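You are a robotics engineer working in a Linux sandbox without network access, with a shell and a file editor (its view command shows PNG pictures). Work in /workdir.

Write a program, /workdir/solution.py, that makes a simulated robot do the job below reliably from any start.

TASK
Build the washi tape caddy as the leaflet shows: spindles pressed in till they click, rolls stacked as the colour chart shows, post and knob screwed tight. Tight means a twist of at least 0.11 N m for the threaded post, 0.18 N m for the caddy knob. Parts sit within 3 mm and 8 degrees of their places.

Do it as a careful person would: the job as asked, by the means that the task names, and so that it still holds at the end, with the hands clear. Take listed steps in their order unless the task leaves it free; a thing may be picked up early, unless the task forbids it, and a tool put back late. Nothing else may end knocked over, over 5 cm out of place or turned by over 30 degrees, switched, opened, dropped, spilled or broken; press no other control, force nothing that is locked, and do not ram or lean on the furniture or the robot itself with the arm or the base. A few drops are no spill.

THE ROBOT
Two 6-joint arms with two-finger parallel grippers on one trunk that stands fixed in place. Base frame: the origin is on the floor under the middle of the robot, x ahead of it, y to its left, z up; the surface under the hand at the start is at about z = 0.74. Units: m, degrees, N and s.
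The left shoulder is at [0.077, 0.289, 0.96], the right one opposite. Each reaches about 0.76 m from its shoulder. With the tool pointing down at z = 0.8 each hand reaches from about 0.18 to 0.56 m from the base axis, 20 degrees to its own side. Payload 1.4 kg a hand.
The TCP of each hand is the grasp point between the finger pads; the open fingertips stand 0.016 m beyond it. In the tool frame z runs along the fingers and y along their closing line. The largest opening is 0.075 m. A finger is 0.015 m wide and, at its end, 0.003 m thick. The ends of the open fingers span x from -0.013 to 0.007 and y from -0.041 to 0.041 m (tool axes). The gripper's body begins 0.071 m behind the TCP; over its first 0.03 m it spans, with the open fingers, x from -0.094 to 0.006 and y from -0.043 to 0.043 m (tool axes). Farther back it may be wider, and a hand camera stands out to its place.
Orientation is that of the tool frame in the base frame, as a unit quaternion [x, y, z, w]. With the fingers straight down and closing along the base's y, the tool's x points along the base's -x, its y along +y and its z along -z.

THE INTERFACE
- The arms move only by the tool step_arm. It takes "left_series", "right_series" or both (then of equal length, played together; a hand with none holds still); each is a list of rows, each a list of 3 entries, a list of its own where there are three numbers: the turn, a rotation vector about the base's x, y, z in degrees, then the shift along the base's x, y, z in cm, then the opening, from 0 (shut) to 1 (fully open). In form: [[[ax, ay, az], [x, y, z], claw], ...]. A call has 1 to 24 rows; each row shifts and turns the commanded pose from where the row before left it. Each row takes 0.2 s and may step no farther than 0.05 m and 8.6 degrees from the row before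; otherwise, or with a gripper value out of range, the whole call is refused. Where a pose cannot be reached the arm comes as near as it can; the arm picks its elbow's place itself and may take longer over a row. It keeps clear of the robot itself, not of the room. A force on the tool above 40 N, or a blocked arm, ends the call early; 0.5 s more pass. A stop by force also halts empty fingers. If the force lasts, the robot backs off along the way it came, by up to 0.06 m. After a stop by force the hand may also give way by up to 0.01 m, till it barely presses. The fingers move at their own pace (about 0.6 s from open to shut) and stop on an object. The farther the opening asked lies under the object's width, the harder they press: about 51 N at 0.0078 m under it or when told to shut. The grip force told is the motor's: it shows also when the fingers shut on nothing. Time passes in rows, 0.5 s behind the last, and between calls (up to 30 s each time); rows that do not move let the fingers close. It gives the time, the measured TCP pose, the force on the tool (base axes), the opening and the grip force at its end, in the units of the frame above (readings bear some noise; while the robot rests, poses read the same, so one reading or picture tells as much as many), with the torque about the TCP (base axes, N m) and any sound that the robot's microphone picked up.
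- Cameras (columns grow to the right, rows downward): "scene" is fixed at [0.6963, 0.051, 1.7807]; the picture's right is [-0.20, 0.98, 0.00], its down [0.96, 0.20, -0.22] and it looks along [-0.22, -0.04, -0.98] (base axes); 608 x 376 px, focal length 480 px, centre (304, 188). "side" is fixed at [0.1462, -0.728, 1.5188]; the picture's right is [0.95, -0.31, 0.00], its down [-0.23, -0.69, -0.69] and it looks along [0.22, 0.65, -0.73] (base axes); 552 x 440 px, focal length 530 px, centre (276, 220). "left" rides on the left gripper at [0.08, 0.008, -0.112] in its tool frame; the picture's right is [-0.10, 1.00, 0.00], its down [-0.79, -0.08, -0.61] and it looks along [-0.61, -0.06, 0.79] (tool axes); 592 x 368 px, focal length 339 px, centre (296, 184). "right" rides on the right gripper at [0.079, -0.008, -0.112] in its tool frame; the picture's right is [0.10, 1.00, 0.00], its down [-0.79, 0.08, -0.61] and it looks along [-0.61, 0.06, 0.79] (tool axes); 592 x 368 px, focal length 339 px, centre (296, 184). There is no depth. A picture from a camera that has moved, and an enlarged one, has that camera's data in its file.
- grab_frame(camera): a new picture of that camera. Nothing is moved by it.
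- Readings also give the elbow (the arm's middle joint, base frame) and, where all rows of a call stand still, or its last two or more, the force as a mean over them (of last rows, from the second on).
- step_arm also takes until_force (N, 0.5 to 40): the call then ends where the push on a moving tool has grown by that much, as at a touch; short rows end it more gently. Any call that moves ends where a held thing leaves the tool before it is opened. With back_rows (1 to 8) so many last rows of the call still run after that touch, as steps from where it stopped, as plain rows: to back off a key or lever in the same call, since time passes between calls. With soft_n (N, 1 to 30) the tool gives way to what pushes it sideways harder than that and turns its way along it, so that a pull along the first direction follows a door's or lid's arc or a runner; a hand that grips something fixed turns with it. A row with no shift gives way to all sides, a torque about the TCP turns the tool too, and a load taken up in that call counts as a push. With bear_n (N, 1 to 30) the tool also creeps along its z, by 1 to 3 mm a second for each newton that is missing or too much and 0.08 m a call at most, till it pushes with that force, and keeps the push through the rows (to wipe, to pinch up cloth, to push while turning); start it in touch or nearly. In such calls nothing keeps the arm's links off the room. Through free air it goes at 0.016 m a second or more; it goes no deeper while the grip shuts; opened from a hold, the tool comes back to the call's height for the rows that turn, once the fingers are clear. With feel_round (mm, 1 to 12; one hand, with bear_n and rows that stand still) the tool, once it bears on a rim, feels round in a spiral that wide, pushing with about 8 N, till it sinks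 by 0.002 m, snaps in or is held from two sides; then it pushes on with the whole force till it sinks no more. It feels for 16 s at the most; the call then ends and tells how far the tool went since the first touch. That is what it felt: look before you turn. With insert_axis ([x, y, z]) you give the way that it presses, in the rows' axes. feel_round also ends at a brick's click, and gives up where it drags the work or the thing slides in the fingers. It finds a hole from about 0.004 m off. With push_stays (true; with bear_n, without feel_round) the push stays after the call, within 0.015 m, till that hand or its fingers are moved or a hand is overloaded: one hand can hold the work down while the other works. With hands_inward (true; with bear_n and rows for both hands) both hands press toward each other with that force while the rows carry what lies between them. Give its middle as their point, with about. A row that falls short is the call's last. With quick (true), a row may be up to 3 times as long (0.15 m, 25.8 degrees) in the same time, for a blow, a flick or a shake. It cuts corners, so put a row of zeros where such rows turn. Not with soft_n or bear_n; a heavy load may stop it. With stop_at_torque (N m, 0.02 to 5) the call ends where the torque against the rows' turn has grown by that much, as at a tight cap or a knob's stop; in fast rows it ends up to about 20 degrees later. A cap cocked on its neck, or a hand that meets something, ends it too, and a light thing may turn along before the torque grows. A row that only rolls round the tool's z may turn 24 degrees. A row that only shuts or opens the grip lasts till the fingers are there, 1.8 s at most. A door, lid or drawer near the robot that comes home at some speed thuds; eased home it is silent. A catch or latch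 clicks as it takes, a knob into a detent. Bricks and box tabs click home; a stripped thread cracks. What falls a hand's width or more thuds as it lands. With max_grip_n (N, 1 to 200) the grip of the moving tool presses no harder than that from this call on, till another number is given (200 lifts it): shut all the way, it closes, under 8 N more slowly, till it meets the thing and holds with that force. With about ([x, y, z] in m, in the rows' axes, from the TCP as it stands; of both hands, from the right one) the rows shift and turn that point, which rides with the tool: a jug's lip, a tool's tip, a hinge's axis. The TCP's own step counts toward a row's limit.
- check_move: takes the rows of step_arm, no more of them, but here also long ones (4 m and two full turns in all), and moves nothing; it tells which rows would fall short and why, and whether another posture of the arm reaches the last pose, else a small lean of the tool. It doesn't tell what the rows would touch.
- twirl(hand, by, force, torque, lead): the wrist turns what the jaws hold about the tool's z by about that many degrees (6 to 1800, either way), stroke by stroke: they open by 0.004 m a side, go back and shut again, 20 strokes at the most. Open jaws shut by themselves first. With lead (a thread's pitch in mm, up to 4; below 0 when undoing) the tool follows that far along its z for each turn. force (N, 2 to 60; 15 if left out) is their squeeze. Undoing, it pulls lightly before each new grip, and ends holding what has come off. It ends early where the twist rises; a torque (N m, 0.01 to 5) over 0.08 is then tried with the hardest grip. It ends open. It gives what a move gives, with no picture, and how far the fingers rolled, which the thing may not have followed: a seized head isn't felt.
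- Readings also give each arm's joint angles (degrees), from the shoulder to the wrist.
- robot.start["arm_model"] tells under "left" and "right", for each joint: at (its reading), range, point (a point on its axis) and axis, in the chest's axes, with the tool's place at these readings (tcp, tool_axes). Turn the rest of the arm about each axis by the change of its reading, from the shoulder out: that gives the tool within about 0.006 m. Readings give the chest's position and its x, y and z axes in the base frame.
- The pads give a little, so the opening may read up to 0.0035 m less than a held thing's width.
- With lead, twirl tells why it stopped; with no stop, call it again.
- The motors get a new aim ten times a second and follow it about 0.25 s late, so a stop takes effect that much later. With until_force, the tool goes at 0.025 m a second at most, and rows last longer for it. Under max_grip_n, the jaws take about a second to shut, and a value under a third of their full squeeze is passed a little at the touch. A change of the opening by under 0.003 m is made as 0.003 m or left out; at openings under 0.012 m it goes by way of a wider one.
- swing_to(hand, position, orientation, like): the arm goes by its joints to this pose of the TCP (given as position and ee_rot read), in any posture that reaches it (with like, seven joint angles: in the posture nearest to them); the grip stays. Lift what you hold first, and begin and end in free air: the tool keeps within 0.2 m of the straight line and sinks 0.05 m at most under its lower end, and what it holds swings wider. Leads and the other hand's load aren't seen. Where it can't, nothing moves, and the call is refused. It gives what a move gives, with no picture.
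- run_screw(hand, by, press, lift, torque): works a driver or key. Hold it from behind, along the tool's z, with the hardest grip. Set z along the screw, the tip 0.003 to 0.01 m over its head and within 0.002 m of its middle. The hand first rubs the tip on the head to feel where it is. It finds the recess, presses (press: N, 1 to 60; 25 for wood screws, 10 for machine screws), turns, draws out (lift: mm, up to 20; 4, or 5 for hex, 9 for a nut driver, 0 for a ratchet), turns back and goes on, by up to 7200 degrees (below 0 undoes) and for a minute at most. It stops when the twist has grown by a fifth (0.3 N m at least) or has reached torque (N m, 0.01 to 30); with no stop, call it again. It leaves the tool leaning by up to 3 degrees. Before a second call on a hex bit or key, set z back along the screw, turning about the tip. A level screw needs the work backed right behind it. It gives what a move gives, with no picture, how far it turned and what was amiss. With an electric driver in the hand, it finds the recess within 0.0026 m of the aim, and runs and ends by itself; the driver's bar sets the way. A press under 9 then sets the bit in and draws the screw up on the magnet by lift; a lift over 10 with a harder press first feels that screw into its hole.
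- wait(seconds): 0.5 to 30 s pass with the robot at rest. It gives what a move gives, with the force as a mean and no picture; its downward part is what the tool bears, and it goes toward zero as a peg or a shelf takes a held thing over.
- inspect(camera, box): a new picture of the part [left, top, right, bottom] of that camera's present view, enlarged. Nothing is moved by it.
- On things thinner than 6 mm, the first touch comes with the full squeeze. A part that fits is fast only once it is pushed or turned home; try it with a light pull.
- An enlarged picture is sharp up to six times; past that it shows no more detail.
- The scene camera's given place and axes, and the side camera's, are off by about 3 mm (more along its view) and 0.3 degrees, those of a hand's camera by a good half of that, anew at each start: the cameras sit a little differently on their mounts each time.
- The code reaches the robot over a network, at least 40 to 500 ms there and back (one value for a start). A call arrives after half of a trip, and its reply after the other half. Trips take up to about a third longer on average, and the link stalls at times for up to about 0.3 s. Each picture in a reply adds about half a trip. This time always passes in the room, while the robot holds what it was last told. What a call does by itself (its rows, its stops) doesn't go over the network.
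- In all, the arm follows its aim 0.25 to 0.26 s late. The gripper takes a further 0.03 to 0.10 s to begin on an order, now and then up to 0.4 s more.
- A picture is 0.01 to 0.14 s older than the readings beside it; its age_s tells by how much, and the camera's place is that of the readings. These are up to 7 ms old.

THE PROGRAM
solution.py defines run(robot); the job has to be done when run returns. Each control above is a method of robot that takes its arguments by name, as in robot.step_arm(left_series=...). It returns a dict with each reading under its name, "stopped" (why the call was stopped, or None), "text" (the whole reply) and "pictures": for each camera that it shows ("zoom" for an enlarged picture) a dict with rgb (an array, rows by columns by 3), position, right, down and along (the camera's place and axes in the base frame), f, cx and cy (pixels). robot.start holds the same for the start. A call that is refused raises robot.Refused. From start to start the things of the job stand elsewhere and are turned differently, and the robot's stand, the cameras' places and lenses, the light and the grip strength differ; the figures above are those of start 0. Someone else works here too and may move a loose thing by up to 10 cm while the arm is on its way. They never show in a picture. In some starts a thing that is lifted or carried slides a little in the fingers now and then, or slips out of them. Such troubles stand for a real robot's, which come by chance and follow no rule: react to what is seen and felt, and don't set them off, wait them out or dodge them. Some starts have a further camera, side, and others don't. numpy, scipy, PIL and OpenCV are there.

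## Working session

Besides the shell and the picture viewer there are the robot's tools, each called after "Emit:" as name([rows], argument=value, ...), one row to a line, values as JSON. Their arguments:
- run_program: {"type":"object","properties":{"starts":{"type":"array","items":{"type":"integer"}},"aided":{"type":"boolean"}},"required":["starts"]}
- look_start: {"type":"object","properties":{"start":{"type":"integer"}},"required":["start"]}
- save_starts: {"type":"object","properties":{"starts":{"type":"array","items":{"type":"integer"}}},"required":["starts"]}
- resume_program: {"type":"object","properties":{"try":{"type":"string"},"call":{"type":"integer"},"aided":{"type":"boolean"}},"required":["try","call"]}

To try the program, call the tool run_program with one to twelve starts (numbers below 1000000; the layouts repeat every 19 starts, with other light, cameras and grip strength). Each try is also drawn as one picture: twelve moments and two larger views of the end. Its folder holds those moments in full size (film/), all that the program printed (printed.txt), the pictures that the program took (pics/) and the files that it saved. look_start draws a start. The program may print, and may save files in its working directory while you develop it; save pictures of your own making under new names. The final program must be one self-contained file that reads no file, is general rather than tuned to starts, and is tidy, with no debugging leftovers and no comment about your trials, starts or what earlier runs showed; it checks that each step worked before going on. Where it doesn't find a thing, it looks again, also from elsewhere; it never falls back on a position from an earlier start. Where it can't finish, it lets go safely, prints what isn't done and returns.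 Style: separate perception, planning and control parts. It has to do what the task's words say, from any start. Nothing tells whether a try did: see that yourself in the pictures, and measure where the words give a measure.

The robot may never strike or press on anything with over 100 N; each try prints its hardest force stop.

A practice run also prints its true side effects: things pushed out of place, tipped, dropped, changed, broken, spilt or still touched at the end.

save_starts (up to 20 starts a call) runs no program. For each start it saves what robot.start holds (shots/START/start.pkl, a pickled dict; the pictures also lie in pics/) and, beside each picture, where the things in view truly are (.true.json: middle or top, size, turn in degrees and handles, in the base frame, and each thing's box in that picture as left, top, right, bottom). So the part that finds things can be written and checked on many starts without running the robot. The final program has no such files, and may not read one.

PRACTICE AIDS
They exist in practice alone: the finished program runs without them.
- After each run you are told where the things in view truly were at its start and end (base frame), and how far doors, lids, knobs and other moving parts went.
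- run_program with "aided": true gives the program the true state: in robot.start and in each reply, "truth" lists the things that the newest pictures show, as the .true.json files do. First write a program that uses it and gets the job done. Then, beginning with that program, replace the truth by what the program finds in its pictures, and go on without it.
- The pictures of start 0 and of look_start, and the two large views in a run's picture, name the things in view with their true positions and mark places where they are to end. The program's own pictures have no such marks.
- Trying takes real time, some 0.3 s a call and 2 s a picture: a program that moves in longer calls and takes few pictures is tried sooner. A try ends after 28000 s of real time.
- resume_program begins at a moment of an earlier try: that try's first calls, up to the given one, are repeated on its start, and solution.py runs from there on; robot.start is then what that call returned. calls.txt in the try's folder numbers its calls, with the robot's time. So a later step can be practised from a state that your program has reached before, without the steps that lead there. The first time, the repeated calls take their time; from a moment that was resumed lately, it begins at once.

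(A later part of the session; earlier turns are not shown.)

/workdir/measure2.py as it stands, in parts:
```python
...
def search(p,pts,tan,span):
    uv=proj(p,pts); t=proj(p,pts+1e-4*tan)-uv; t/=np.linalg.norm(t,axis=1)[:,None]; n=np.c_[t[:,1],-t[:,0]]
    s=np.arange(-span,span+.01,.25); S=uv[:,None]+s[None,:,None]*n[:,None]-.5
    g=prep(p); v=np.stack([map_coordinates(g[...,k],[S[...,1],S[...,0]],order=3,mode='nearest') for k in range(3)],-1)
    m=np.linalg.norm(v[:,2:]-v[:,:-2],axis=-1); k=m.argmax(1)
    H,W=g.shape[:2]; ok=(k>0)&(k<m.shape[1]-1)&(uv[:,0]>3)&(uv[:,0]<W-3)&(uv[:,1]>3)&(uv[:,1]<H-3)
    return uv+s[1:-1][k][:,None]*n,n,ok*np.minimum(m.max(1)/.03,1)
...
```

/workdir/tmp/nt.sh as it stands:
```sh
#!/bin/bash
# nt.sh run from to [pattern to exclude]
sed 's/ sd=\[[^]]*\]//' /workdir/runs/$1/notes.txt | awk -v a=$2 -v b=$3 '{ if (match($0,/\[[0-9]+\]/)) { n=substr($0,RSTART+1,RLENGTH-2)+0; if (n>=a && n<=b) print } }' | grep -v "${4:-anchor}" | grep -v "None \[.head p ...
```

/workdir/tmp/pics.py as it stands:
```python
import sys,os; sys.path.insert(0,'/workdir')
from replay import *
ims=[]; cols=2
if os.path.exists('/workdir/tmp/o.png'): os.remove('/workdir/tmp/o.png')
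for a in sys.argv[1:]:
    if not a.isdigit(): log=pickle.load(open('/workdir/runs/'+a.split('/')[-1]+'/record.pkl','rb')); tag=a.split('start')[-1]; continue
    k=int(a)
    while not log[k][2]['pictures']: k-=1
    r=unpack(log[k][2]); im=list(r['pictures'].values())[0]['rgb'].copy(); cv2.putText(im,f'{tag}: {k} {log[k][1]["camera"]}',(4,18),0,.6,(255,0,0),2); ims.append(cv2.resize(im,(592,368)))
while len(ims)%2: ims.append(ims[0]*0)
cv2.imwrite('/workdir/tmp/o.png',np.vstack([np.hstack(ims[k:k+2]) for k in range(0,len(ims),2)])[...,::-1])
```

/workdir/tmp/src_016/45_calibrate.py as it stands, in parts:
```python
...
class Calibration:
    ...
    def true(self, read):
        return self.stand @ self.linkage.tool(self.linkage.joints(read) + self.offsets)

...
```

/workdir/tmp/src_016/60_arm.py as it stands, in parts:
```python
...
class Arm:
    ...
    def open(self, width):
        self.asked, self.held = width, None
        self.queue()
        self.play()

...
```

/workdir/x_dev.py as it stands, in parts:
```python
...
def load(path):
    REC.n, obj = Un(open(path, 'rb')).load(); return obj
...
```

View /workdir/tmp/o.png

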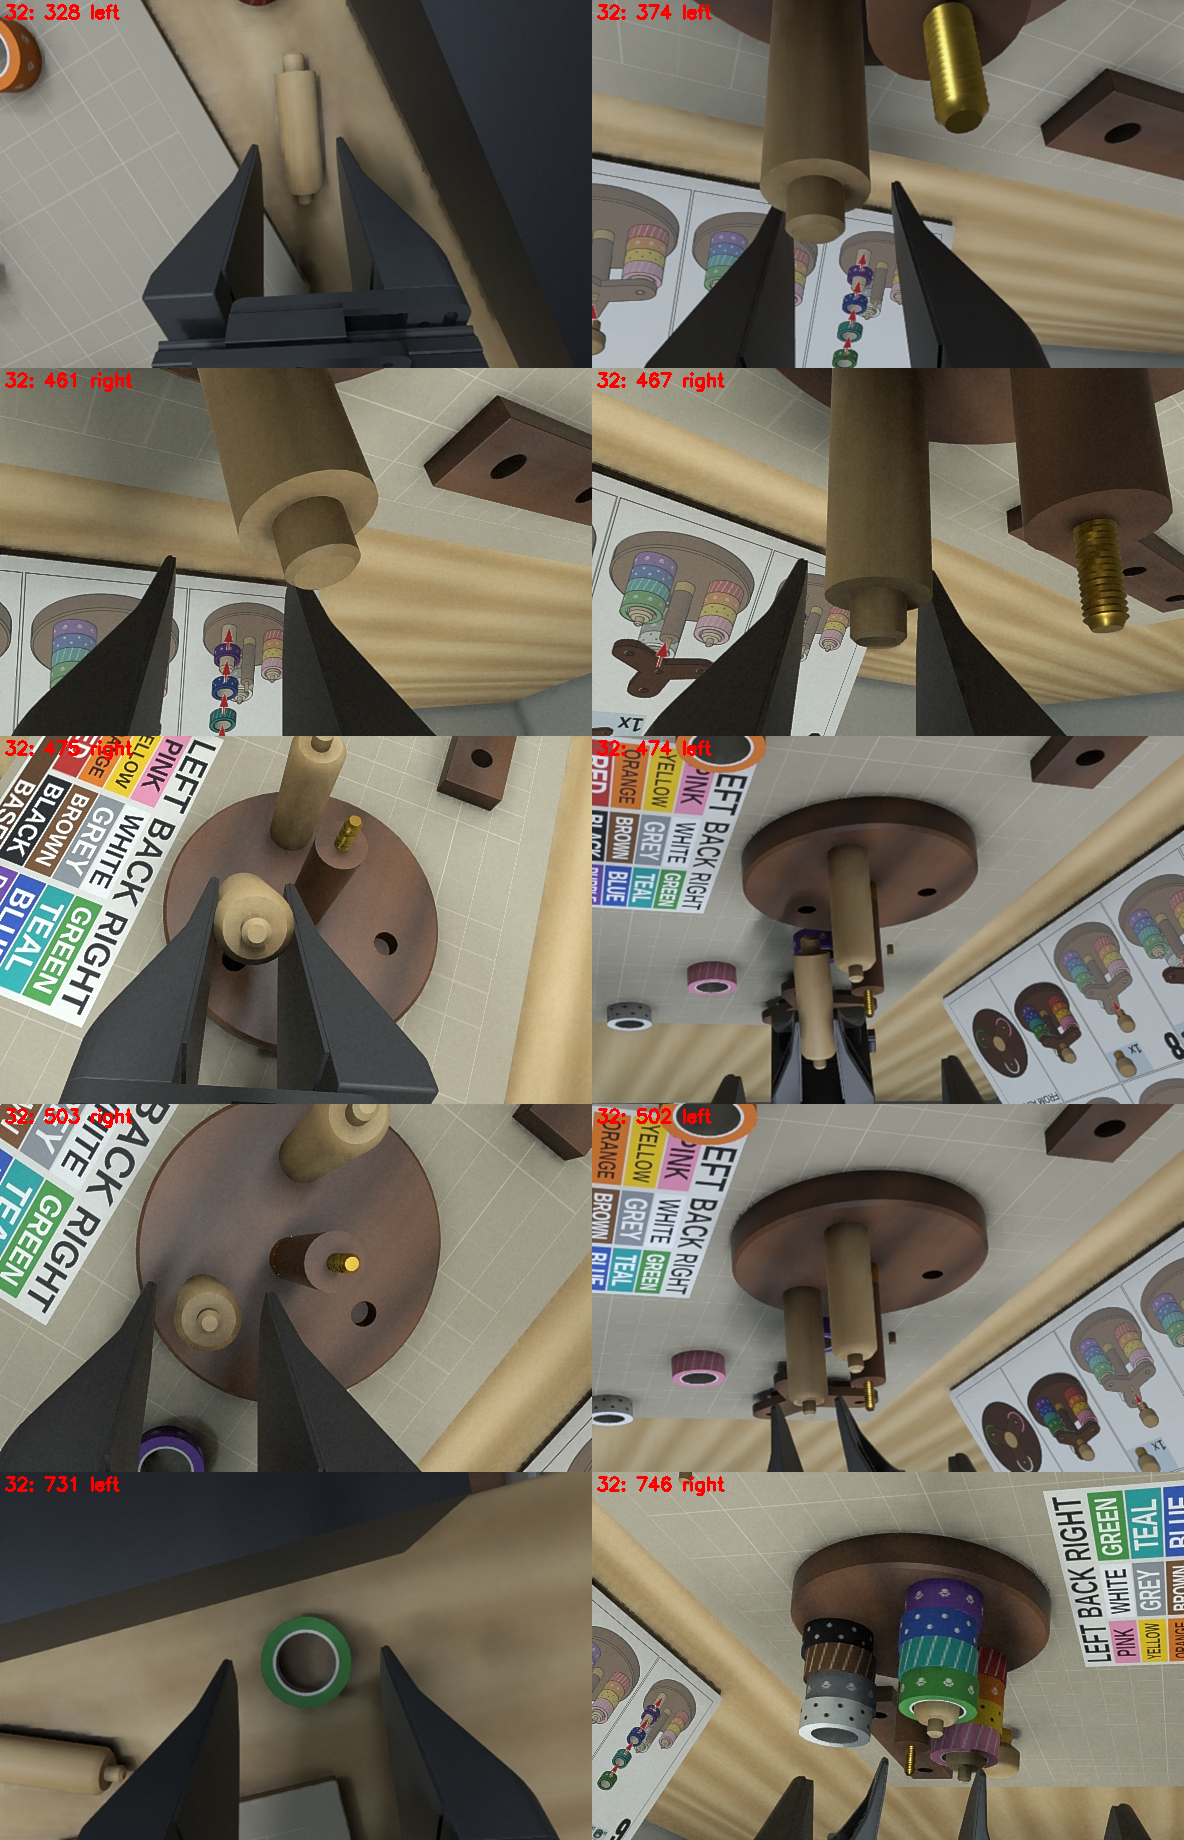

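```bash
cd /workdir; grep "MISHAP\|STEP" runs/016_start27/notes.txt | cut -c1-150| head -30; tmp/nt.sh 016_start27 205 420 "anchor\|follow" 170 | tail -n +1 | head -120
```

```text
[47] STEP post 98.4
[146] STEP back spindle 299.8
[176] STEP left spindle 339.9
[217] STEP right spindle 408.8
[231] MISHAP the spindle is not where it was
[231] STEP right spindle 434.8
[295] MISHAP the spindle does not go on
[295] STEP right spindle 519
[342] MISHAP no hand can get at the spindle
[342] STEP right spindle 628.7
[384] MISHAP the right spindle is not found
[384] STEP right spindle 742.4
[423] MISHAP no hand can get at the spindle
[423] STEP right spindle 841.3
[475] MISHAP the fingers did not close on the spindle
[475] STEP right spindle 990.4
[518] MISHAP no hand can get at the spindle
[207]   held sup=0.84/276 d=[ 0.17  0.    0.02 -0.01 -0.12 -0.08] wide 10.92 11.5 0.5427
[207] peck 0 before [ 0.38  0.49  0.45  0.06  2.04 -0.46] after [-0.57  0.18 -0.82 -0.26 -1.43 -0.06] aside [0. 0.] [-1.1, 2.1, 5.2]
[210]   held sup=0.83/246 d=[ 0.3  -0.01  0.    0.   -0.05  0.2 ] wide 9.851 10.68 0.4757
[210] peck 1 before [ 0.57 -0.18  0.82  0.26  1.43  3.56] after [ 0.22  0.02 -0.33 -0.16  0.15 -5.01] aside [-0.  0.] [-2.4, 1.4, 1.1]
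[211] press 10 [ 0.15  0.23  0.35 -0.3   1.27 -2.58] [-4.9, 2.4, 13.6] [0.05, 0.02, 0.06]
   [212] None ['heard: snap']
[212] press 15 [ 0.31  0.79  0.59 -1.38  2.16 -5.68] [-1.7, 0.0, 16.5] [0.04, -0.01, 0.07]
[213] eased [-0.52 -0.1  -0.1   0.12  0.01  0.82] [-2.0, -0.5, 0.4]
[217]   seated sup=0.77/262 d=[-0.01  0.02  0.   -0.14 -0.1  -4.82] [-0.15 -0.1   0.18]
[217] CKPT 3 cpu 51.31
[217] STEP right spindle 408.8
[219] pick spindle left 4.27 sup=0.87/163 d=[-0.29 -0.58 -5.78  1.81  1.64  1.54]
[222] shut 0.0216 50.2 [-0.09 -0.07  0.18  0.72  0.06 -0.34]
[223] set down spindle [ 0.48 -0.05  0.76] 1.358 0 0
[231] pick spindle right 2.173 sup=0.25/162 d=[-0.05 -0.09 -1.26  0.33  1.56 -1.89]
[231] MISHAP the spindle is not where it was
[231] STEP right spindle 434.8
[253] pick spindle right 3.157 sup=0.81/182 d=[ 0.04  0.01 -0.15 -1.85 -2.49  0.65]
[257] shut 0.0217 49.8 [ 0.02 -0.13  0.03  0.63  0.82  0.88]
[259] place 0.5769 lean 70
[262]   held sup=0.75/271 d=[-0.22 -0.01 -0.1  -0.03 -0.01  1.1 ] near 9.819 9.818 0.3826
[262] align [  1.3   -0.58   0.09  -1.98   3.44 -15.99]
[265]   held sup=0.76/263 d=[ 0.45 -0.05 -0.06 -0.1  -0.42 -0.16] wide 9.675 9.84 0.2131
[268]   held sup=0.75/241 d=[-0.25  0.04 -0.05  0.01  0.3   0.09] wide 9.251 9.317 0.3937
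[268] peck 0 before [-0.2  -0.01  0.2  -0.65  0.81 -0.24] after [ 0.44  0.09  0.32  0.88  0.09 -1.65] aside [0. 0.] [-1.7, -1.4, 3.3]
[271]   held sup=0.78/244 d=[-0.79  0.12 -0.08 -0.02 -0.1  -0.16] wide 9.7 9.803 0.6052
[271] peck 1 before [-0.44 -0.09 -0.32 -0.88 -0.09  5.15] after [-0.15 -0.42  0.61  0.32  0.31 -0.25] aside [-0.  0.] [-3.9, -2.8, 6.2]
[274]   held sup=0.77/254 d=[-0.61  0.09 -0.08 -0.01  0.02  0.03] wide 9.703 9.896 0.4637
[274] peck 2 before [ 0.15  0.42 -0.61 -0.32 -0.31  3.75] after [ 0.23 -0.93  0.47  1.93  2.    0.29] aside [ 0. -0.] [-1.5, -1.5, 4.2]
[277]   held sup=0.78/259 d=[ 0.7  -0.12 -0.02  0.02  0.04 -0.06] wide 10.05 10.1 0.04077
[277] peck 3 before [-0.23  0.93 -0.47 -1.93 -2.    3.21] after [ 1.56 -0.9   1.14 -0.46  3.17  0.38] aside [0. 0.] [-1.1, -1.6, 3.9]
[280]   held sup=0.76/268 d=[ 0.97 -0.14  0.03  0.08  0.43  0.22] wide 9.7 9.997 0.4904
[280] peck 4 before [-1.56  0.9  -1.14  0.46 -3.17  3.12] after [ 1.75 -0.97  0.74 -1.7   1.04  0.71] aside [-1.31 -0.18] [-2.4, -0.9, 4.8]
[283]   held sup=0.73/265 d=[-0.71  0.19 -0.02 -0.05 -0.35 -0.12] wide 9.237 9.422 0.3247
[283] peck 5 before [-1.75  0.97 -0.74  1.7  -1.04  2.79] after [-0.06 -0.31  0.8   0.86 -2.78  0.63] aside [ 1.08 -0.76] [-4.0, -1.6, 5.0]
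[286]   held sup=0.75/245 d=[ 0.36 -0.04 -0.04  0.03  0.16  0.07] wide 9.157 9.399 0.0861
[286] peck 6 before [ 0.06  0.31 -0.8  -0.86  2.78  2.87] after [ 0.92 -0.92  0.51  0.48  0.01 -1.56] aside [-0.  0.] [-1.7, 0.0, 2.0]
[289]   held sup=0.77/267 d=[ 0.57 -0.12 -0.02  0.03 -0.02 -0.08] wide 9.834 10.09 0.2957
[289] peck 7 before [-0.92  0.92 -0.51 -0.48 -0.01  5.06] after [ 1.26 -0.77  0.72 -0.53 -0.37  0.53] aside [-0.68 -1.13] [-4.2, -0.2, 4.7]
[292]   held sup=0.69/242 d=[ 0.13  0.11 -0.13  0.05 -0.28  0.48] wide 7.926 8.382 0.4339
[292] peck 8 before [-1.26  0.77 -0.72  0.53  0.37  2.97] after [ 0.73 -0.72  0.61  0.68  0.33 -1.3 ] aside [1.27 0.36] [-1.2, -0.4, 5.7]
[295]   held sup=0.76/251 d=[-1.28  0.07 -0.09 -0.11 -0.01 -0.52] wide 9.459 9.619 0.5332
[295] peck 9 before [-0.73  0.72 -0.61 -0.68 -0.33  4.8 ] after [-0.85 -0.72  0.58  0.57 -0.62 -0.81] aside [-0.  0.] [-3.1, 0.1, 2.8]
[295] MISHAP the spindle does not go on
[295] STEP right spindle 519
[296] set down spindle [ 0.47 -0.06  0.76] 1.818 0 0
[324]   seated sup=0.12/296 d=[-0.04 -0.03 -0.   -0.12  0.09  2.28] [-0.1   0.07  7.28]
[342] MISHAP no hand can get at the spindle
[342] STEP right spindle 628.7
[362]   seated sup=0.13/273 d=[ 0.05  0.07  0.    0.17 -0.14 -2.22] [ 0.13 -0.12  2.78]
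[384] MISHAP the right spindle is not found
[384] STEP right spindle 742.4
[405]   seated sup=0.12/290 d=[ 0.    0.01 -0.    0.05  0.05  2.33] [0.04 0.05 7.33]
```

```bash
cd /workdir && python tmp/pics.py 016_start27 219 231 253 268 267 294 324 470; tmp/nt.sh 016_start27 405 520 "anchor\|follow" 170
```

```text
[405]   seated sup=0.12/290 d=[ 0.    0.01 -0.    0.05  0.05  2.33] [0.04 0.05 7.33]
[423] MISHAP no hand can get at the spindle
[423] STEP right spindle 841.3
[443]   seated sup=0.21/256 d=[-0.09 -0.09 -0.16 -0.44  0.33 -4.08] [-0.39  0.28  0.92]
[463] pick spindle right 6.88 sup=0.75/55 d=[ 0.12 -0.15  9.34 -8.2   5.79 -0.14]
[465] pick spindle right 6.923 sup=0.96/47 d=[ 0.04 -0.05 -2.17 17.63 10.42  0.6 ]
[467] pick spindle right 9.659 sup=0.86/52 d=[ 0.06 -0.05  7.98 -8.55  4.92  1.3 ]
[469] pick spindle right 8.295 sup=0.76/67 d=[ 0.1  -0.08  1.64 -9.92 -6.74  0.48]
[471] pick spindle right 8.55 sup=0.78/65 d=[ 0.12 -0.1  -0.17  0.45 -0.92  2.44]
[475] shut 0 38.8 [-0.17  0.16 -0.13 -1.23 -0.3  -2.57]
[475] MISHAP the fingers did not close on the spindle
[475] STEP right spindle 990.4
[500]   seated sup=0.14/273 d=[ 0.06  0.09  0.    0.18 -0.11 -2.28] [ 0.13 -0.08  2.72]
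[518] MISHAP no hand can get at the spindle
```

View /workdir/tmp/o.png

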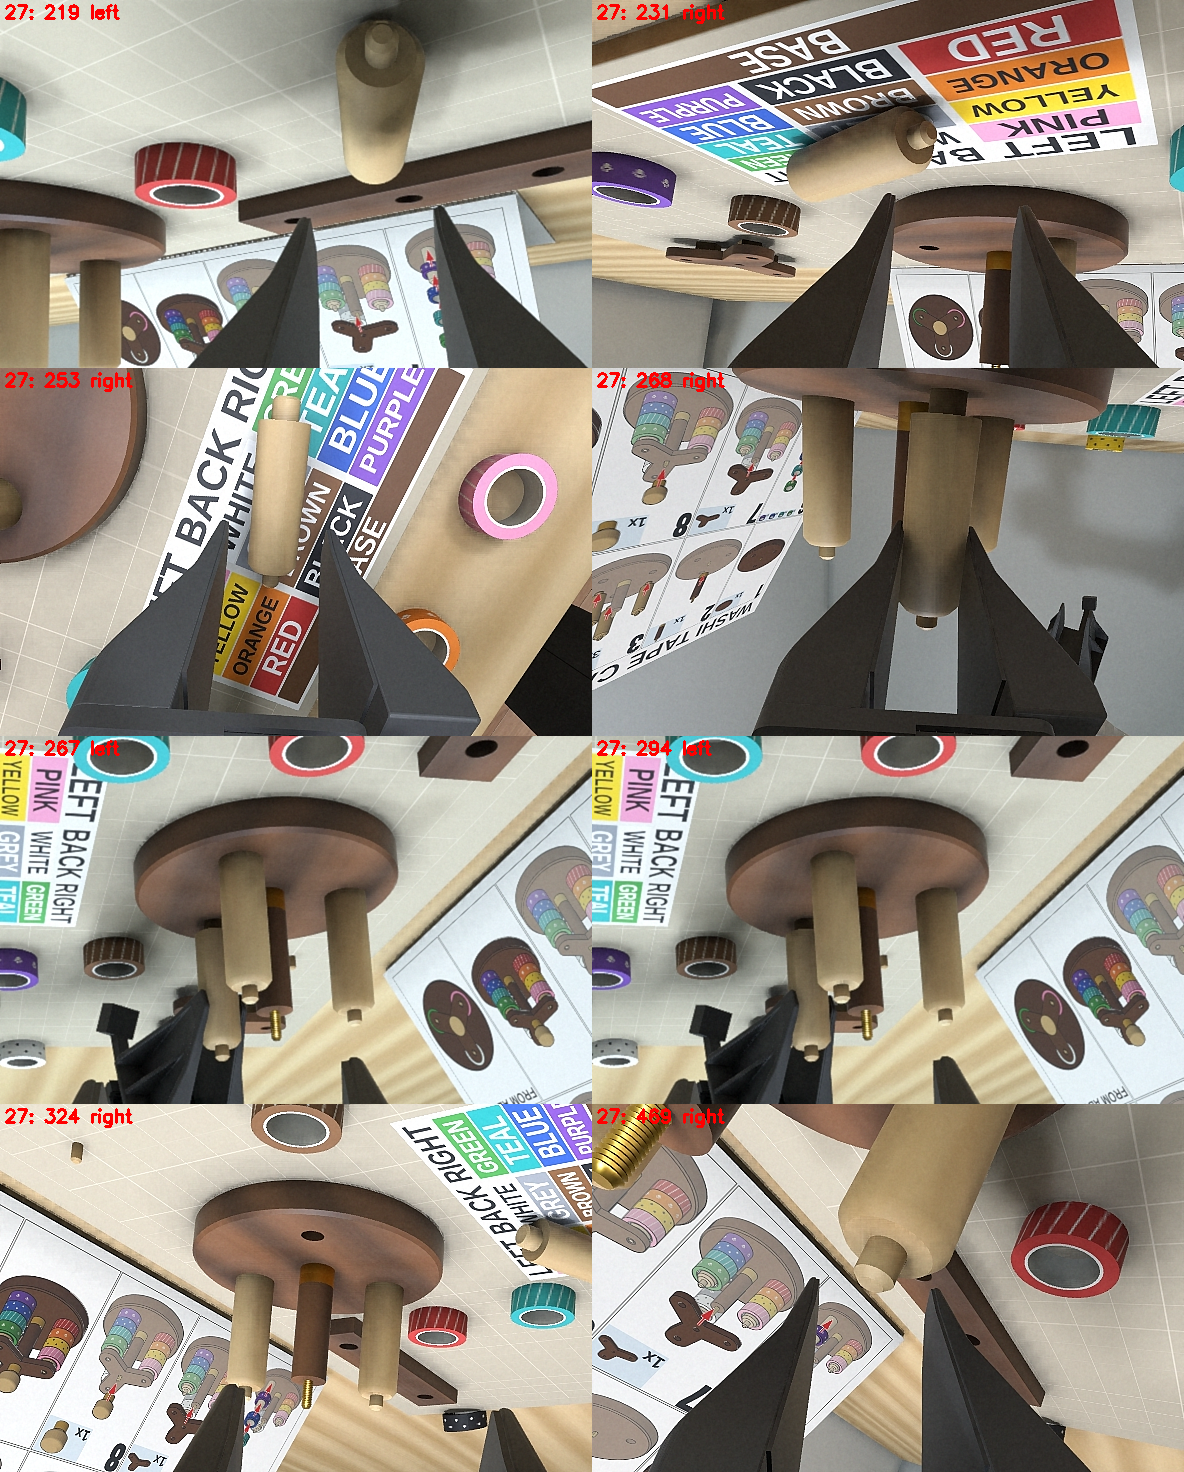

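```bash
cd /workdir && grep -l "feel_round" *.py tmp/*.py runs/*/solution.py 2>/dev/null | head; grep -n "MISHAP" runs/016_start28/notes.txt | cut -c1-200 | head -3; n=$(grep "STEP blue" runs/016_start28/notes.txt | head -1 | sed 's/\[\([0-9]*\)\].*/\1/'); tmp/nt.sh 016_start28 $n $((n+60)) "anchor\|follow" 420 | head -30
```

```text
326:[418] MISHAP the blue roll is not where it was
329:[420] MISHAP the left arm was stopped: out of reach
332:[422] MISHAP the left arm was stopped: out of reach
[414]   seated sup=0.85/162 d=[ -0.65  -0.51   0.12  -0.91  -0.1  -33.45] [-0.85 -0.19 -0.45]
[414] CKPT 13 cpu 129.3
[414] STEP blue roll 901.7
[418] pick blue roll left 14.15 sup=0.28/141 d=[-0.04 -0.01  0.   -2.32 -0.44  1.74]
[418] MISHAP the blue roll is not where it was
[418] STEP blue roll 925.7
   [419] None ["left hand out of reach, approached as far as the arm can: row 2 (row 2: the arm would meet the robot's body; short by 0.007 m and 0.0 degrees)"]
[420] MISHAP the left arm was stopped: out of reach
[420] STEP blue roll 928.8
   [421] None ["left hand out of reach, approached as far as the arm can: row 2 (row 2: the arm would meet the robot's body; short by 0.008 m and 0.0 degrees)"]
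[422] MISHAP the left arm was stopped: out of reach
[422] STEP blue roll 931.3
   [423] None ["left hand out of reach, approached as far as the arm can: row 2 (row 2: the arm would meet the robot's body; short by 0.007 m and 0.0 degrees)"]
[424] MISHAP the left arm was stopped: out of reach
[424] STEP blue roll 933.7
   [425] None ["left hand out of reach, approached as far as the arm can: row 2 (row 2: the arm would meet the robot's body; short by 0.008 m and 0.0 degrees)"]
[426] MISHAP the left arm was stopped: out of reach
[426] STEP blue roll 936.1
   [427] None ["left hand out of reach, approached as far as the arm can: row 1 (row 1: the arm would meet the robot's body; short by 0.003 m and 0.0 degrees)"]
[428] MISHAP the left arm was stopped: out of reach
[428] STEP blue roll 938.5
   [429] None ["left hand out of reach, approached as far as the arm can: row 1 (row 1: the arm would meet the robot's body; short by 0.004 m and 0.0 degrees)"]
[430] MISHAP the left arm was stopped: out of reach
   [431] None ["left hand out of reach, approached as far as the arm can: row 2 (row 2: the arm would meet the robot's body; short by 0.008 m and 0.0 degrees)"]
   [433] None ["left hand out of reach, approached as far as the arm can: row 1 (row 1: the arm would meet the robot's body; short by 0.004 m and 0.0 degrees)"]
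   [435] None ["left hand out of reach, approached as far as the arm can: row 2 (row 2: the arm would meet the robot's body; short by 0.008 m and 0.0 degrees)"]
```

```bash
cd /workdir && python tmp/pics.py 016_start28 418 3 4 5; cat tmp/calls.py; python tmp/calls.py runs/016_start28 414 424; python - <<'E'
import json
for l in (9,13,15,18):
    t=json.load(open(f'/workdir/shots/{l}/pics/000_scene.true.json'))
    t=t if isinstance(t,list) else t.get('things',t)
    print(l,[(x['name'][:8],x.get('middle') or x.get('top')) for x in t if (x.get('middle') or x.get('top'))[0]<.235])
E
```

```text
import sys; sys.path.insert(0,'/workdir')
from replay import *
from scipy.spatial.transform import Rotation as Ro
np.set_printoptions(precision=1,suppress=True,linewidth=200)
G=program(); log=pickle.load(open(sys.argv[1]+'/record.pkl','rb')); a,b=int(sys.argv[2]),int(sys.argv[3])
rd=lambda r,h: G['frame'](r[h+'_position'],Ro.from_quat(r[h+'_ee_rot']).as_matrix())
cmd={h:rd(log[0][2],h) for h in G['HANDS']}
for k,(name,arg,r) in enumerate(log):
    if name!='step_arm': continue
    for h in G['HANDS']:
        rows=arg.get(h+'_series')
        if not rows: continue
        for t,d,c in rows: cmd[h]=G['stepped'](cmd[h],np.r_[np.radians(t),np.array(d)/100])
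        if r['stopped']: cmd[h]=rd(r,h)
        L=G['Linkage']([.06,.3 if h=='left' else -.3,.96])
        if a<=k<=b: print(k,h[0],len(rows),'pos',np.array(r[h+'_position'])*1000,'q',np.degrees(L.joints(rd(r,h))),'cmd-q',np.degrees(L.joints(cmd[h])-L.joints(rd(r,h))),'cmd-p',(cmd[h][:3,3]-rd(r,h)[:3,3])*1000,'F',r[h+'_wrist_force'],'w',r[h+'_grip_width'],(r['stopped'] or '')[:30],[l for l in r['text'].split('\n') if 'reach' in l or 'short' in l])
415 r 24 pos [ 306.  -357.8  974.6] q [ -31.25    4.28  105.77   86.78   41.09 -111.39] cmd-q [ 0.02  0.11 -0.45  0.39  0.55  0.18] cmd-p [1.21 1.02 2.23] F [3.4, -2.6, 0.7] w 0.0464  []
416 r 1 pos [ 305.9 -357.8  974.6] q [ -31.26    4.26  105.79   86.79   41.09 -111.4 ] cmd-q [ 0.03  0.12 -0.47  0.39  0.55  0.19] cmd-p [1.31 1.02 2.23] F [2.5, -1.3, 0.6] w 0.0464  []
417 l 21 pos [ 182.4 -174.5  810.9] q [-64.25  68.68  42.32  74.61 -20.03 -70.72] cmd-q [-0.08  0.62 -0.97  0.5   0.36 -0.2 ] cmd-p [ 0.39 -0.46 -1.64] F [-0.6, 1.6, 1.1] w 0.0525  []
419 l 12 pos [ 180.  -174.8  812.5] q [-64.52  68.38  42.54  74.7  -20.01 -70.99] cmd-q [-6.82 -8.67 -0.83  7.02 -0.22 -7.4 ] cmd-p [-59.42 -10.62  76.88] F [3.5, -4.2, -0.3] w 0.0525  ["left hand out of reach, approached as far as the arm can: row 2 (row 2: the arm would meet the robot's body; short by 0.007 m and 0.0 degrees)"]
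420 l 1 pos [ 182.4 -175.7  811.1] q [-64.46  69.37  40.72  75.59 -19.5  -70.94] cmd-q [-6.67 -8.99  0.35  6.3  -0.41 -7.33] cmd-p [-59.03  -9.89  75.04] F [-0.2, -0.6, 1.4] w 0.0525  []
421 l 12 pos [ 180.2 -175.6  812. ] q [-64.71  69.18  40.87  75.76 -19.44 -71.17] cmd-q [-13.87  -4.27 -27.12  26.41  -0.24 -15.  ] cmd-p [-118.93  -21.52  154.29] F [1.2, -0.4, -0.8] w 0.0525  ["left hand out of reach, approached as far as the arm can: row 2 (row 2: the arm would meet the robot's body; short by 0.008 m and 0.0 degrees)"]
422 l 1 pos [ 182.2 -174.1  809.9] q [-64.39  68.99  41.78  75.14 -19.53 -71.18] cmd-q [-13.81  -3.82 -28.03  26.66  -0.37 -14.76] cmd-p [-118.34  -22.38  153.65] F [2.5, -5.0, -0.6] w 0.0525  []
423 l 12 pos [ 180.3 -174.6  813.1] q [-64.63  68.39  42.19  75.11 -19.49 -71.34] cmd-q [-21.13 -10.78 -28.44  31.98   0.03 -22.91] cmd-p [-179.6   -32.33  230.6 ] F [2.5, -4.4, -0.8] w 0.0525  ["left hand out of reach, approached as far as the arm can: row 2 (row 2: the arm would meet the robot's body; short by 0.007 m and 0.0 degrees)"]
424 l 1 pos [ 182.4 -175.7  811.6] q [-64.45  68.5   42.28  74.49 -19.54 -71.23] cmd-q [-20.97 -10.51 -28.53  32.22  -0.12 -22.58] cmd-p [-179.22  -31.59  228.26] F [1.1, -1.7, 1.5] w 0.0525  []Traceback (most recent call last):
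  File "<stdin>", line 5, in <module>
TypeError: 'NoneType' object is not subscriptable
```

View /workdir/tmp/o.png

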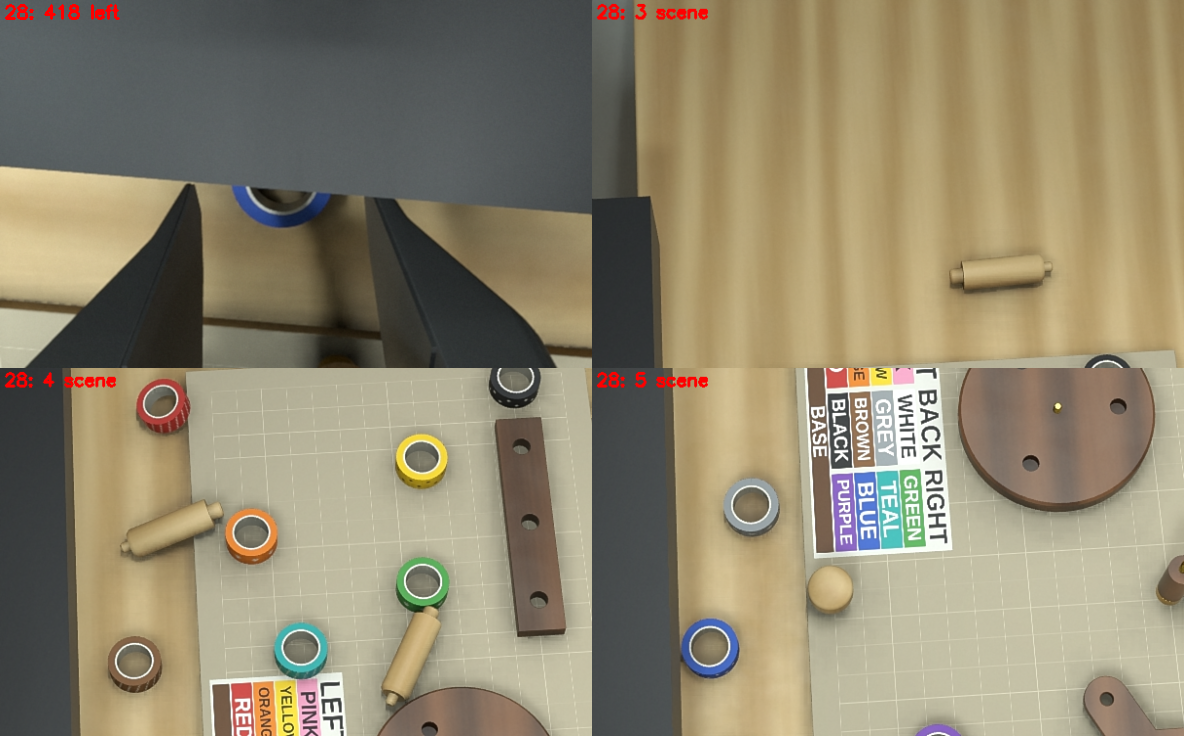

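```bash
cd /workdir && cat > tmp/pecks.py <<'E'
import sys,re,glob,numpy as np
np.set_printoptions(precision=1,suppress=True,linewidth=220)
want=sys.argv[2]
tot=[]
for f in sorted(glob.glob(f'/workdir/runs/{sys.argv[1]}_start*/notes.txt')):
    step=None; cur=[]; hand=lean=None
    def flush(end):
        global cur
        if cur and want in step:
            print(f.split('/')[-2][9:],step,hand,lean,len(cur),end,' '.join(f'({a[3]:.1f},{a[4]:.1f},{a[5]:.1f})' for a in cur)); tot.append(len(cur))
        cur=[]
    for l in open(f):
        if 'STEP' in l: flush('ok'); step=' '.join(l.split()[2:-1])
        if 'MISHAP' in l: flush('FAIL' if 'go on' in l else 'ok?')
        m=re.search(r'pick .* (left|right) \d',l)
        if m: hand=m.group(1)
        m=re.search(r'place \S+ lean (\S+)',l)
        if m: lean=round(float(m.group(1)))
        m=re.search(r'peck \d+ before \[(.*?)\] after \[(.*?)\]',l)
        if m: cur.append(np.array(m.group(2).split(),float))
    flush('ok')
print(np.bincount(tot))
E
python tmp/pecks.py 016 spindle; python tmp/pecks.py 016 post | tail -13;  python tmp/pecks.py 016 knob;  python tmp/pecks.py 016 plate | cut -c1-200; python tmp/pecks.py 016 roll | tail -1; python tmp/calls.py runs/016_start32 327 335
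```

```text
20 back spindle left 45 8 ok (0.0,-0.1,-0.6) (-0.4,-0.7,0.1) (-0.2,-0.4,-0.3) (-0.1,-0.3,-0.5) (-0.2,0.1,-0.5) (0.2,-0.3,-0.2) (-0.1,0.2,-0.8) (-0.0,-0.3,-7.3)
20 left spindle left 75 10 FAIL (-0.6,-1.6,0.2) (-0.6,-1.4,0.3) (-0.4,0.1,0.3) (0.6,-0.1,0.3) (-0.7,2.3,-0.4) (1.0,0.5,-0.4) (-1.6,-3.5,0.5) (-1.1,-4.8,0.6) (3.1,5.3,0.5) (-1.5,-3.7,0.2)
20 left spindle left 65 10 FAIL (1.8,0.1,-0.8) (2.6,0.4,-0.8) (0.1,-1.9,-0.7) (1.4,-0.4,-0.7) (-2.6,-2.2,-0.6) (2.4,-0.4,-0.7) (-0.7,-0.6,-0.7) (-1.8,-1.4,-0.7) (-0.5,-0.8,-0.7) (1.1,0.6,-0.7)
20 left spindle left 45 4 ok (0.2,-0.1,-0.6) (-0.7,-2.9,0.2) (-1.1,-1.3,0.0) (-0.1,0.6,-5.6)
20 right spindle left 65 2 ok (0.4,-1.6,-0.9) (0.2,-0.3,-4.5)
22 back spindle left 50 2 ok (0.6,-2.3,-1.2) (-0.0,0.4,-5.2)
22 left spindle right 45 1 ok (-0.1,-0.2,-5.4)
22 right spindle left 65 2 ok (0.4,-1.1,-1.0) (-0.1,0.0,-5.1)
25 back spindle left 50 5 ok (0.4,-0.1,-1.3) (0.2,-0.5,-1.3) (0.1,-0.5,-1.3) (0.1,-0.4,-1.4) (-0.3,0.1,-6.3)
25 left spindle right 45 1 ok (-0.1,0.2,-5.8)
25 right spindle left 70 2 ok (0.3,-1.1,-1.1) (-0.1,-0.2,-5.2)
27 back spindle left 65 2 ok (2.9,-2.7,-0.4) (0.2,0.8,-2.3)
27 left spindle left 65 2 ok (-0.3,-1.4,-0.1) (-0.2,0.1,-5.0)
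27 right spindle right 70 10 FAIL (0.9,0.1,-1.6) (0.3,0.3,-0.2) (1.9,2.0,0.3) (-0.5,3.2,0.4) (-1.7,1.0,0.7) (0.9,-2.8,0.6) (0.5,0.0,-1.6) (-0.5,-0.4,0.5) (0.7,0.3,-1.3) (0.6,-0.6,-0.8)
28 back spindle right 45 1 ok (-0.2,-0.4,-4.4)
28 left spindle left 70 5 ok (3.4,-2.0,-0.5) (0.4,-3.2,-0.3) (-0.2,-2.3,-0.2) (0.2,1.5,-1.4) (-0.2,2.2,-4.6)
28 right spindle left 50 1 ok (-0.1,-0.6,-5.2)
29 back spindle right 45 1 ok (0.2,-0.3,-4.2)
29 left spindle left 65 4 ok (0.4,-0.6,-0.3) (-0.1,0.2,-0.9) (-0.4,-1.4,-0.4) (-0.1,0.5,-4.5)
29 right spindle left 65 1 ok (0.0,-0.5,-5.8)
30 back spindle left 65 1 ok (0.0,0.4,-4.9)
30 left spindle left 65 10 FAIL (4.6,-0.3,-0.1) (-2.0,-1.0,0.3) (-0.9,-1.1,-0.7) (-0.8,-0.9,-0.8) (-2.1,-0.6,0.3) (-0.0,0.1,-0.2) (0.1,0.5,0.1) (-0.7,1.3,0.1) (0.2,0.0,-0.4) (-0.3,-0.3,-0.6)
30 left spindle left 65 1 ok (-0.5,-0.8,-4.2)
30 right spindle left 65 2 ok (0.3,-1.8,-0.8) (-0.0,-0.2,-5.6)
32 back spindle left 55 1 ok? (-0.7,-0.2,-6.1)
32 left spindle left 70 1 ok (-0.7,0.2,-4.9)
32 right spindle right 25 4 ok (0.1,0.3,-0.8) (0.1,1.4,0.3) (0.0,0.7,-0.2) (0.2,0.1,-6.3)
33 back spindle right 45 1 ok (0.1,0.5,-5.0)
33 left spindle right 45 1 ok (0.1,0.0,-5.8)
33 right spindle right 45 1 ok? (-0.6,0.7,-4.9)
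34 back spindle left 15 1 ok (-0.3,0.3,-2.1)
34 left spindle left 45 2 ok (-0.4,-2.4,-0.1) (0.5,0.2,-5.9)
34 right spindle left 45 1 ok (0.9,0.2,-6.1)
36 back spindle left 70 1 ok (0.7,0.4,-2.1)
36 left spindle left 45 1 ok (0.4,0.7,-5.7)
36 right spindle left 45 1 ok (0.1,-0.1,-4.7)
37 back spindle right 45 1 ok (-0.0,0.1,-5.4)
37 left spindle right 45 1 ok? (-0.4,-1.6,-4.8)
37 right spindle left 45 1 ok (0.8,-0.2,-4.7)
[ 0 21  8  0  3  2  0  0  1  0  4]
20 post right 35 1 ok (-0.1,-0.1,-4.7)
22 post right 30 1 ok (-0.3,0.2,-4.4)
25 post right 35 1 ok (0.5,-0.4,-3.3)
27 post right 45 1 ok (0.4,-0.1,-4.3)
28 post right 20 1 ok (-0.2,-0.4,-5.7)
29 post right 25 1 ok (-0.3,0.1,-5.6)
30 post right 30 1 ok (-0.3,-0.1,-5.4)
32 post right 20 2 ok (0.1,-1.6,-1.1) (-0.0,-0.3,-4.7)
33 post right 25 1 ok (-0.4,-0.4,-5.4)
34 post left 35 1 ok (-0.2,0.3,-5.8)
36 post right 35 1 ok (-0.3,-0.1,-5.6)
37 post right 0 1 ok (-0.2,0.7,-5.9)
[ 0 11  1]
20 knob left 40 3 ok (3.1,-3.4,0.8) (-2.4,1.9,0.8) (-0.3,0.8,-1.4)
22 knob right 40 2 ok (1.6,3.1,0.5) (-0.4,-0.3,-1.4)
25 knob right 35 1 ok (0.3,0.4,-1.7)
29 knob right 20 1 ok (0.6,-0.5,-2.0)
30 knob right 40 1 ok (0.4,-0.2,-1.6)
32 knob left 15 1 ok (0.1,0.0,-2.0)
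34 knob left 25 1 ok (0.1,-0.5,-1.7)
36 knob right 45 1 ok (-0.3,-0.7,-1.2)
[0 6 1 1]
20 plate right 35 2 ok (-0.1,-1.1,-6.8) (-0.1,-0.6,-4.8)
22 plate right 30 2 ok (0.1,0.1,-4.1) (-0.2,-0.1,-4.7)
25 plate right 30 2 ok (0.4,-0.9,-6.0) (-0.2,-0.6,-5.3)
29 plate right 30 2 ok (-0.3,0.8,-5.3) (-0.4,-0.5,-5.3)
30 plate right 35 2 ok (-0.3,-0.9,-7.7) (-0.0,-0.7,-5.0)
32 plate right 30 2 ok (0.1,-0.4,-6.5) (-0.1,-0.3,-5.2)
33 plate right 25 11 FAIL (1.1,0.6,0.0) (1.1,-1.8,0.3) (-0.6,0.7,-5.4) (-0.1,0.0,0.6) (-0.1,0.4,0.4) (-0.0,0.6,1.6) (-0.1,0.4,0.7) (-0.1,-0.0,0.0) (0.7,0.0,1.5) (0.9,-0.1,1.4) (1.1,-0.2,1.6)
34 plate right 40 2 ok (-0.3,-0.3,-5.8) (-0.7,-0.6,-4.4)
36 plate right 40 2 ok (-0.1,-0.7,-5.7) (-0.7,-0.7,-7.4)
37 plate right 20 11 FAIL (-2.1,-0.1,-7.9) (-1.8,-0.5,0.3) (1.1,0.2,-0.3) (0.5,0.8,-0.3) (0.8,1.0,-0.4) (-0.4,0.7,0.7) (-0.3,0.4,-0.6) (-0.1,0.2,-0.4) (0.0,0.6,0.1) (0.9,0.5,1.5) (1.2,0.1,1.0)
37 plate right 0 11 FAIL (0.1,-0.1,-6.0) (0.3,-0.1,1.9) (0.7,-0.1,1.1) (1.2,-0.7,0.8) (0.5,-0.0,1.8) (-0.9,-0.1,2.3) (0.5,-0.3,0.1) (-0.5,-0.7,1.1) (-0.9,-1.4,1.4) (-0.5,-0.8,1.8) (-0.9,-1.1,1.9)
37 plate left 40 11 FAIL (-1.0,-0.0,-5.2) (0.2,-0.2,1.2) (-0.1,-0.2,1.0) (-0.1,0.3,1.1) (0.3,-0.1,1.5) (0.7,0.2,1.2) (0.7,0.3,0.8) (0.9,0.6,1.3) (0.4,-0.7,1.8) (0.7,0.1,1.4) (1.2,0.9,1.1)
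37 plate right 25 10 FAIL (-0.9,-0.5,-5.5) (-1.2,-0.2,0.7) (1.2,-0.7,1.9) (0.5,-1.0,2.2) (-1.6,-0.4,0.2) (-0.7,-0.2,-0.2) (0.1,-0.6,-0.4) (0.2,-0.2,-0.3) (0.3,-0.1,-0.0) (-0.0,1.1,0.7)
[0 0 8 0 0 0 0 0 0 0 1 4]
[  0 124   3   1   1   0   0   0   0   0   3]
327 l 2 pos [215.9 269.7 811.1] q [ 20.43  17.55 140.97  42.65 -19.04 -43.53] cmd-q [ 0.06 -0.05 -0.07 -0.21 -0.25 -0.34] cmd-p [ 1.91 -0.01  0.08] F [-0.7, -0.2, 0.7] w 0.0349  []
329 l 6 pos [215.9 271.3 763.1] q [ 21.24  29.3  142.08  30.   -19.24 -43.39] cmd-q [-0.25  0.45  0.17 -1.38 -0.09 -0.47] cmd-p [ 2.1  -0.33 -3.39] F [1.9, 3.4, 12.0] w 0.0349  []
330 l 2 pos [214.1 270.4 762.8] q [ 21.26  29.6  142.18  30.08 -19.33 -43.34] cmd-q [-0.5   0.66  0.25 -2.49  0.13 -0.63] cmd-p [ 3.98  0.26 -6.18] F [1.3, 9.2, 17.9] w 0.0346  []
331 l 2 pos [214.5 270.4 762.3] q [ 21.1   29.99 141.8   30.32 -19.28 -43.2 ] cmd-q [-0.59  0.53  0.75 -3.83  0.27 -0.91] cmd-p [ 5.15  0.66 -8.48] F [2.0, 15.2, 26.5] w 0.0342  []
332 l 2 pos [213.6 270.  761.5] q [ 20.96  29.74 142.31  29.67 -19.14 -43.37] cmd-q [-0.58  0.74  0.65 -4.46  0.28 -1.  ] cmd-p [ 7.34  1.5  -9.98] F [2.9, 18.1, 29.9] w 0.0342  []
333 l 2 pos [211.4 266.4 764.3] q [ 20.91  29.75 142.5   30.41 -20.09 -43.42] cmd-q [0. 0. 0. 0. 0. 0.] cmd-p [0. 0. 0.] F [-2.3, 0.4, 3.1] w 0.0218 stopped in row 1 (left hand):  []
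334 l 3 pos [210.6 263.9 762.1] q [ 20.62  29.82 143.38  28.89 -20.52 -44.  ] cmd-q [-0.29  0.66 -0.23 -2.95  0.71 -0.42] cmd-p [ 7.94  3.95 -7.91] F [1.0, 8.2, 17.0] w 0.0307  []
335 l 14 pos [222.9 265.8 871.8] q [ 19.11   3.92 136.88  57.08 -19.69 -45.83] cmd-q [ 0.64  0.12 -0.03  0.94 -0.64  0.55] cmd-p [-2.26 -0.57  2.33] F [0.2, 1.3, -1.4] w 0.0307  []
```

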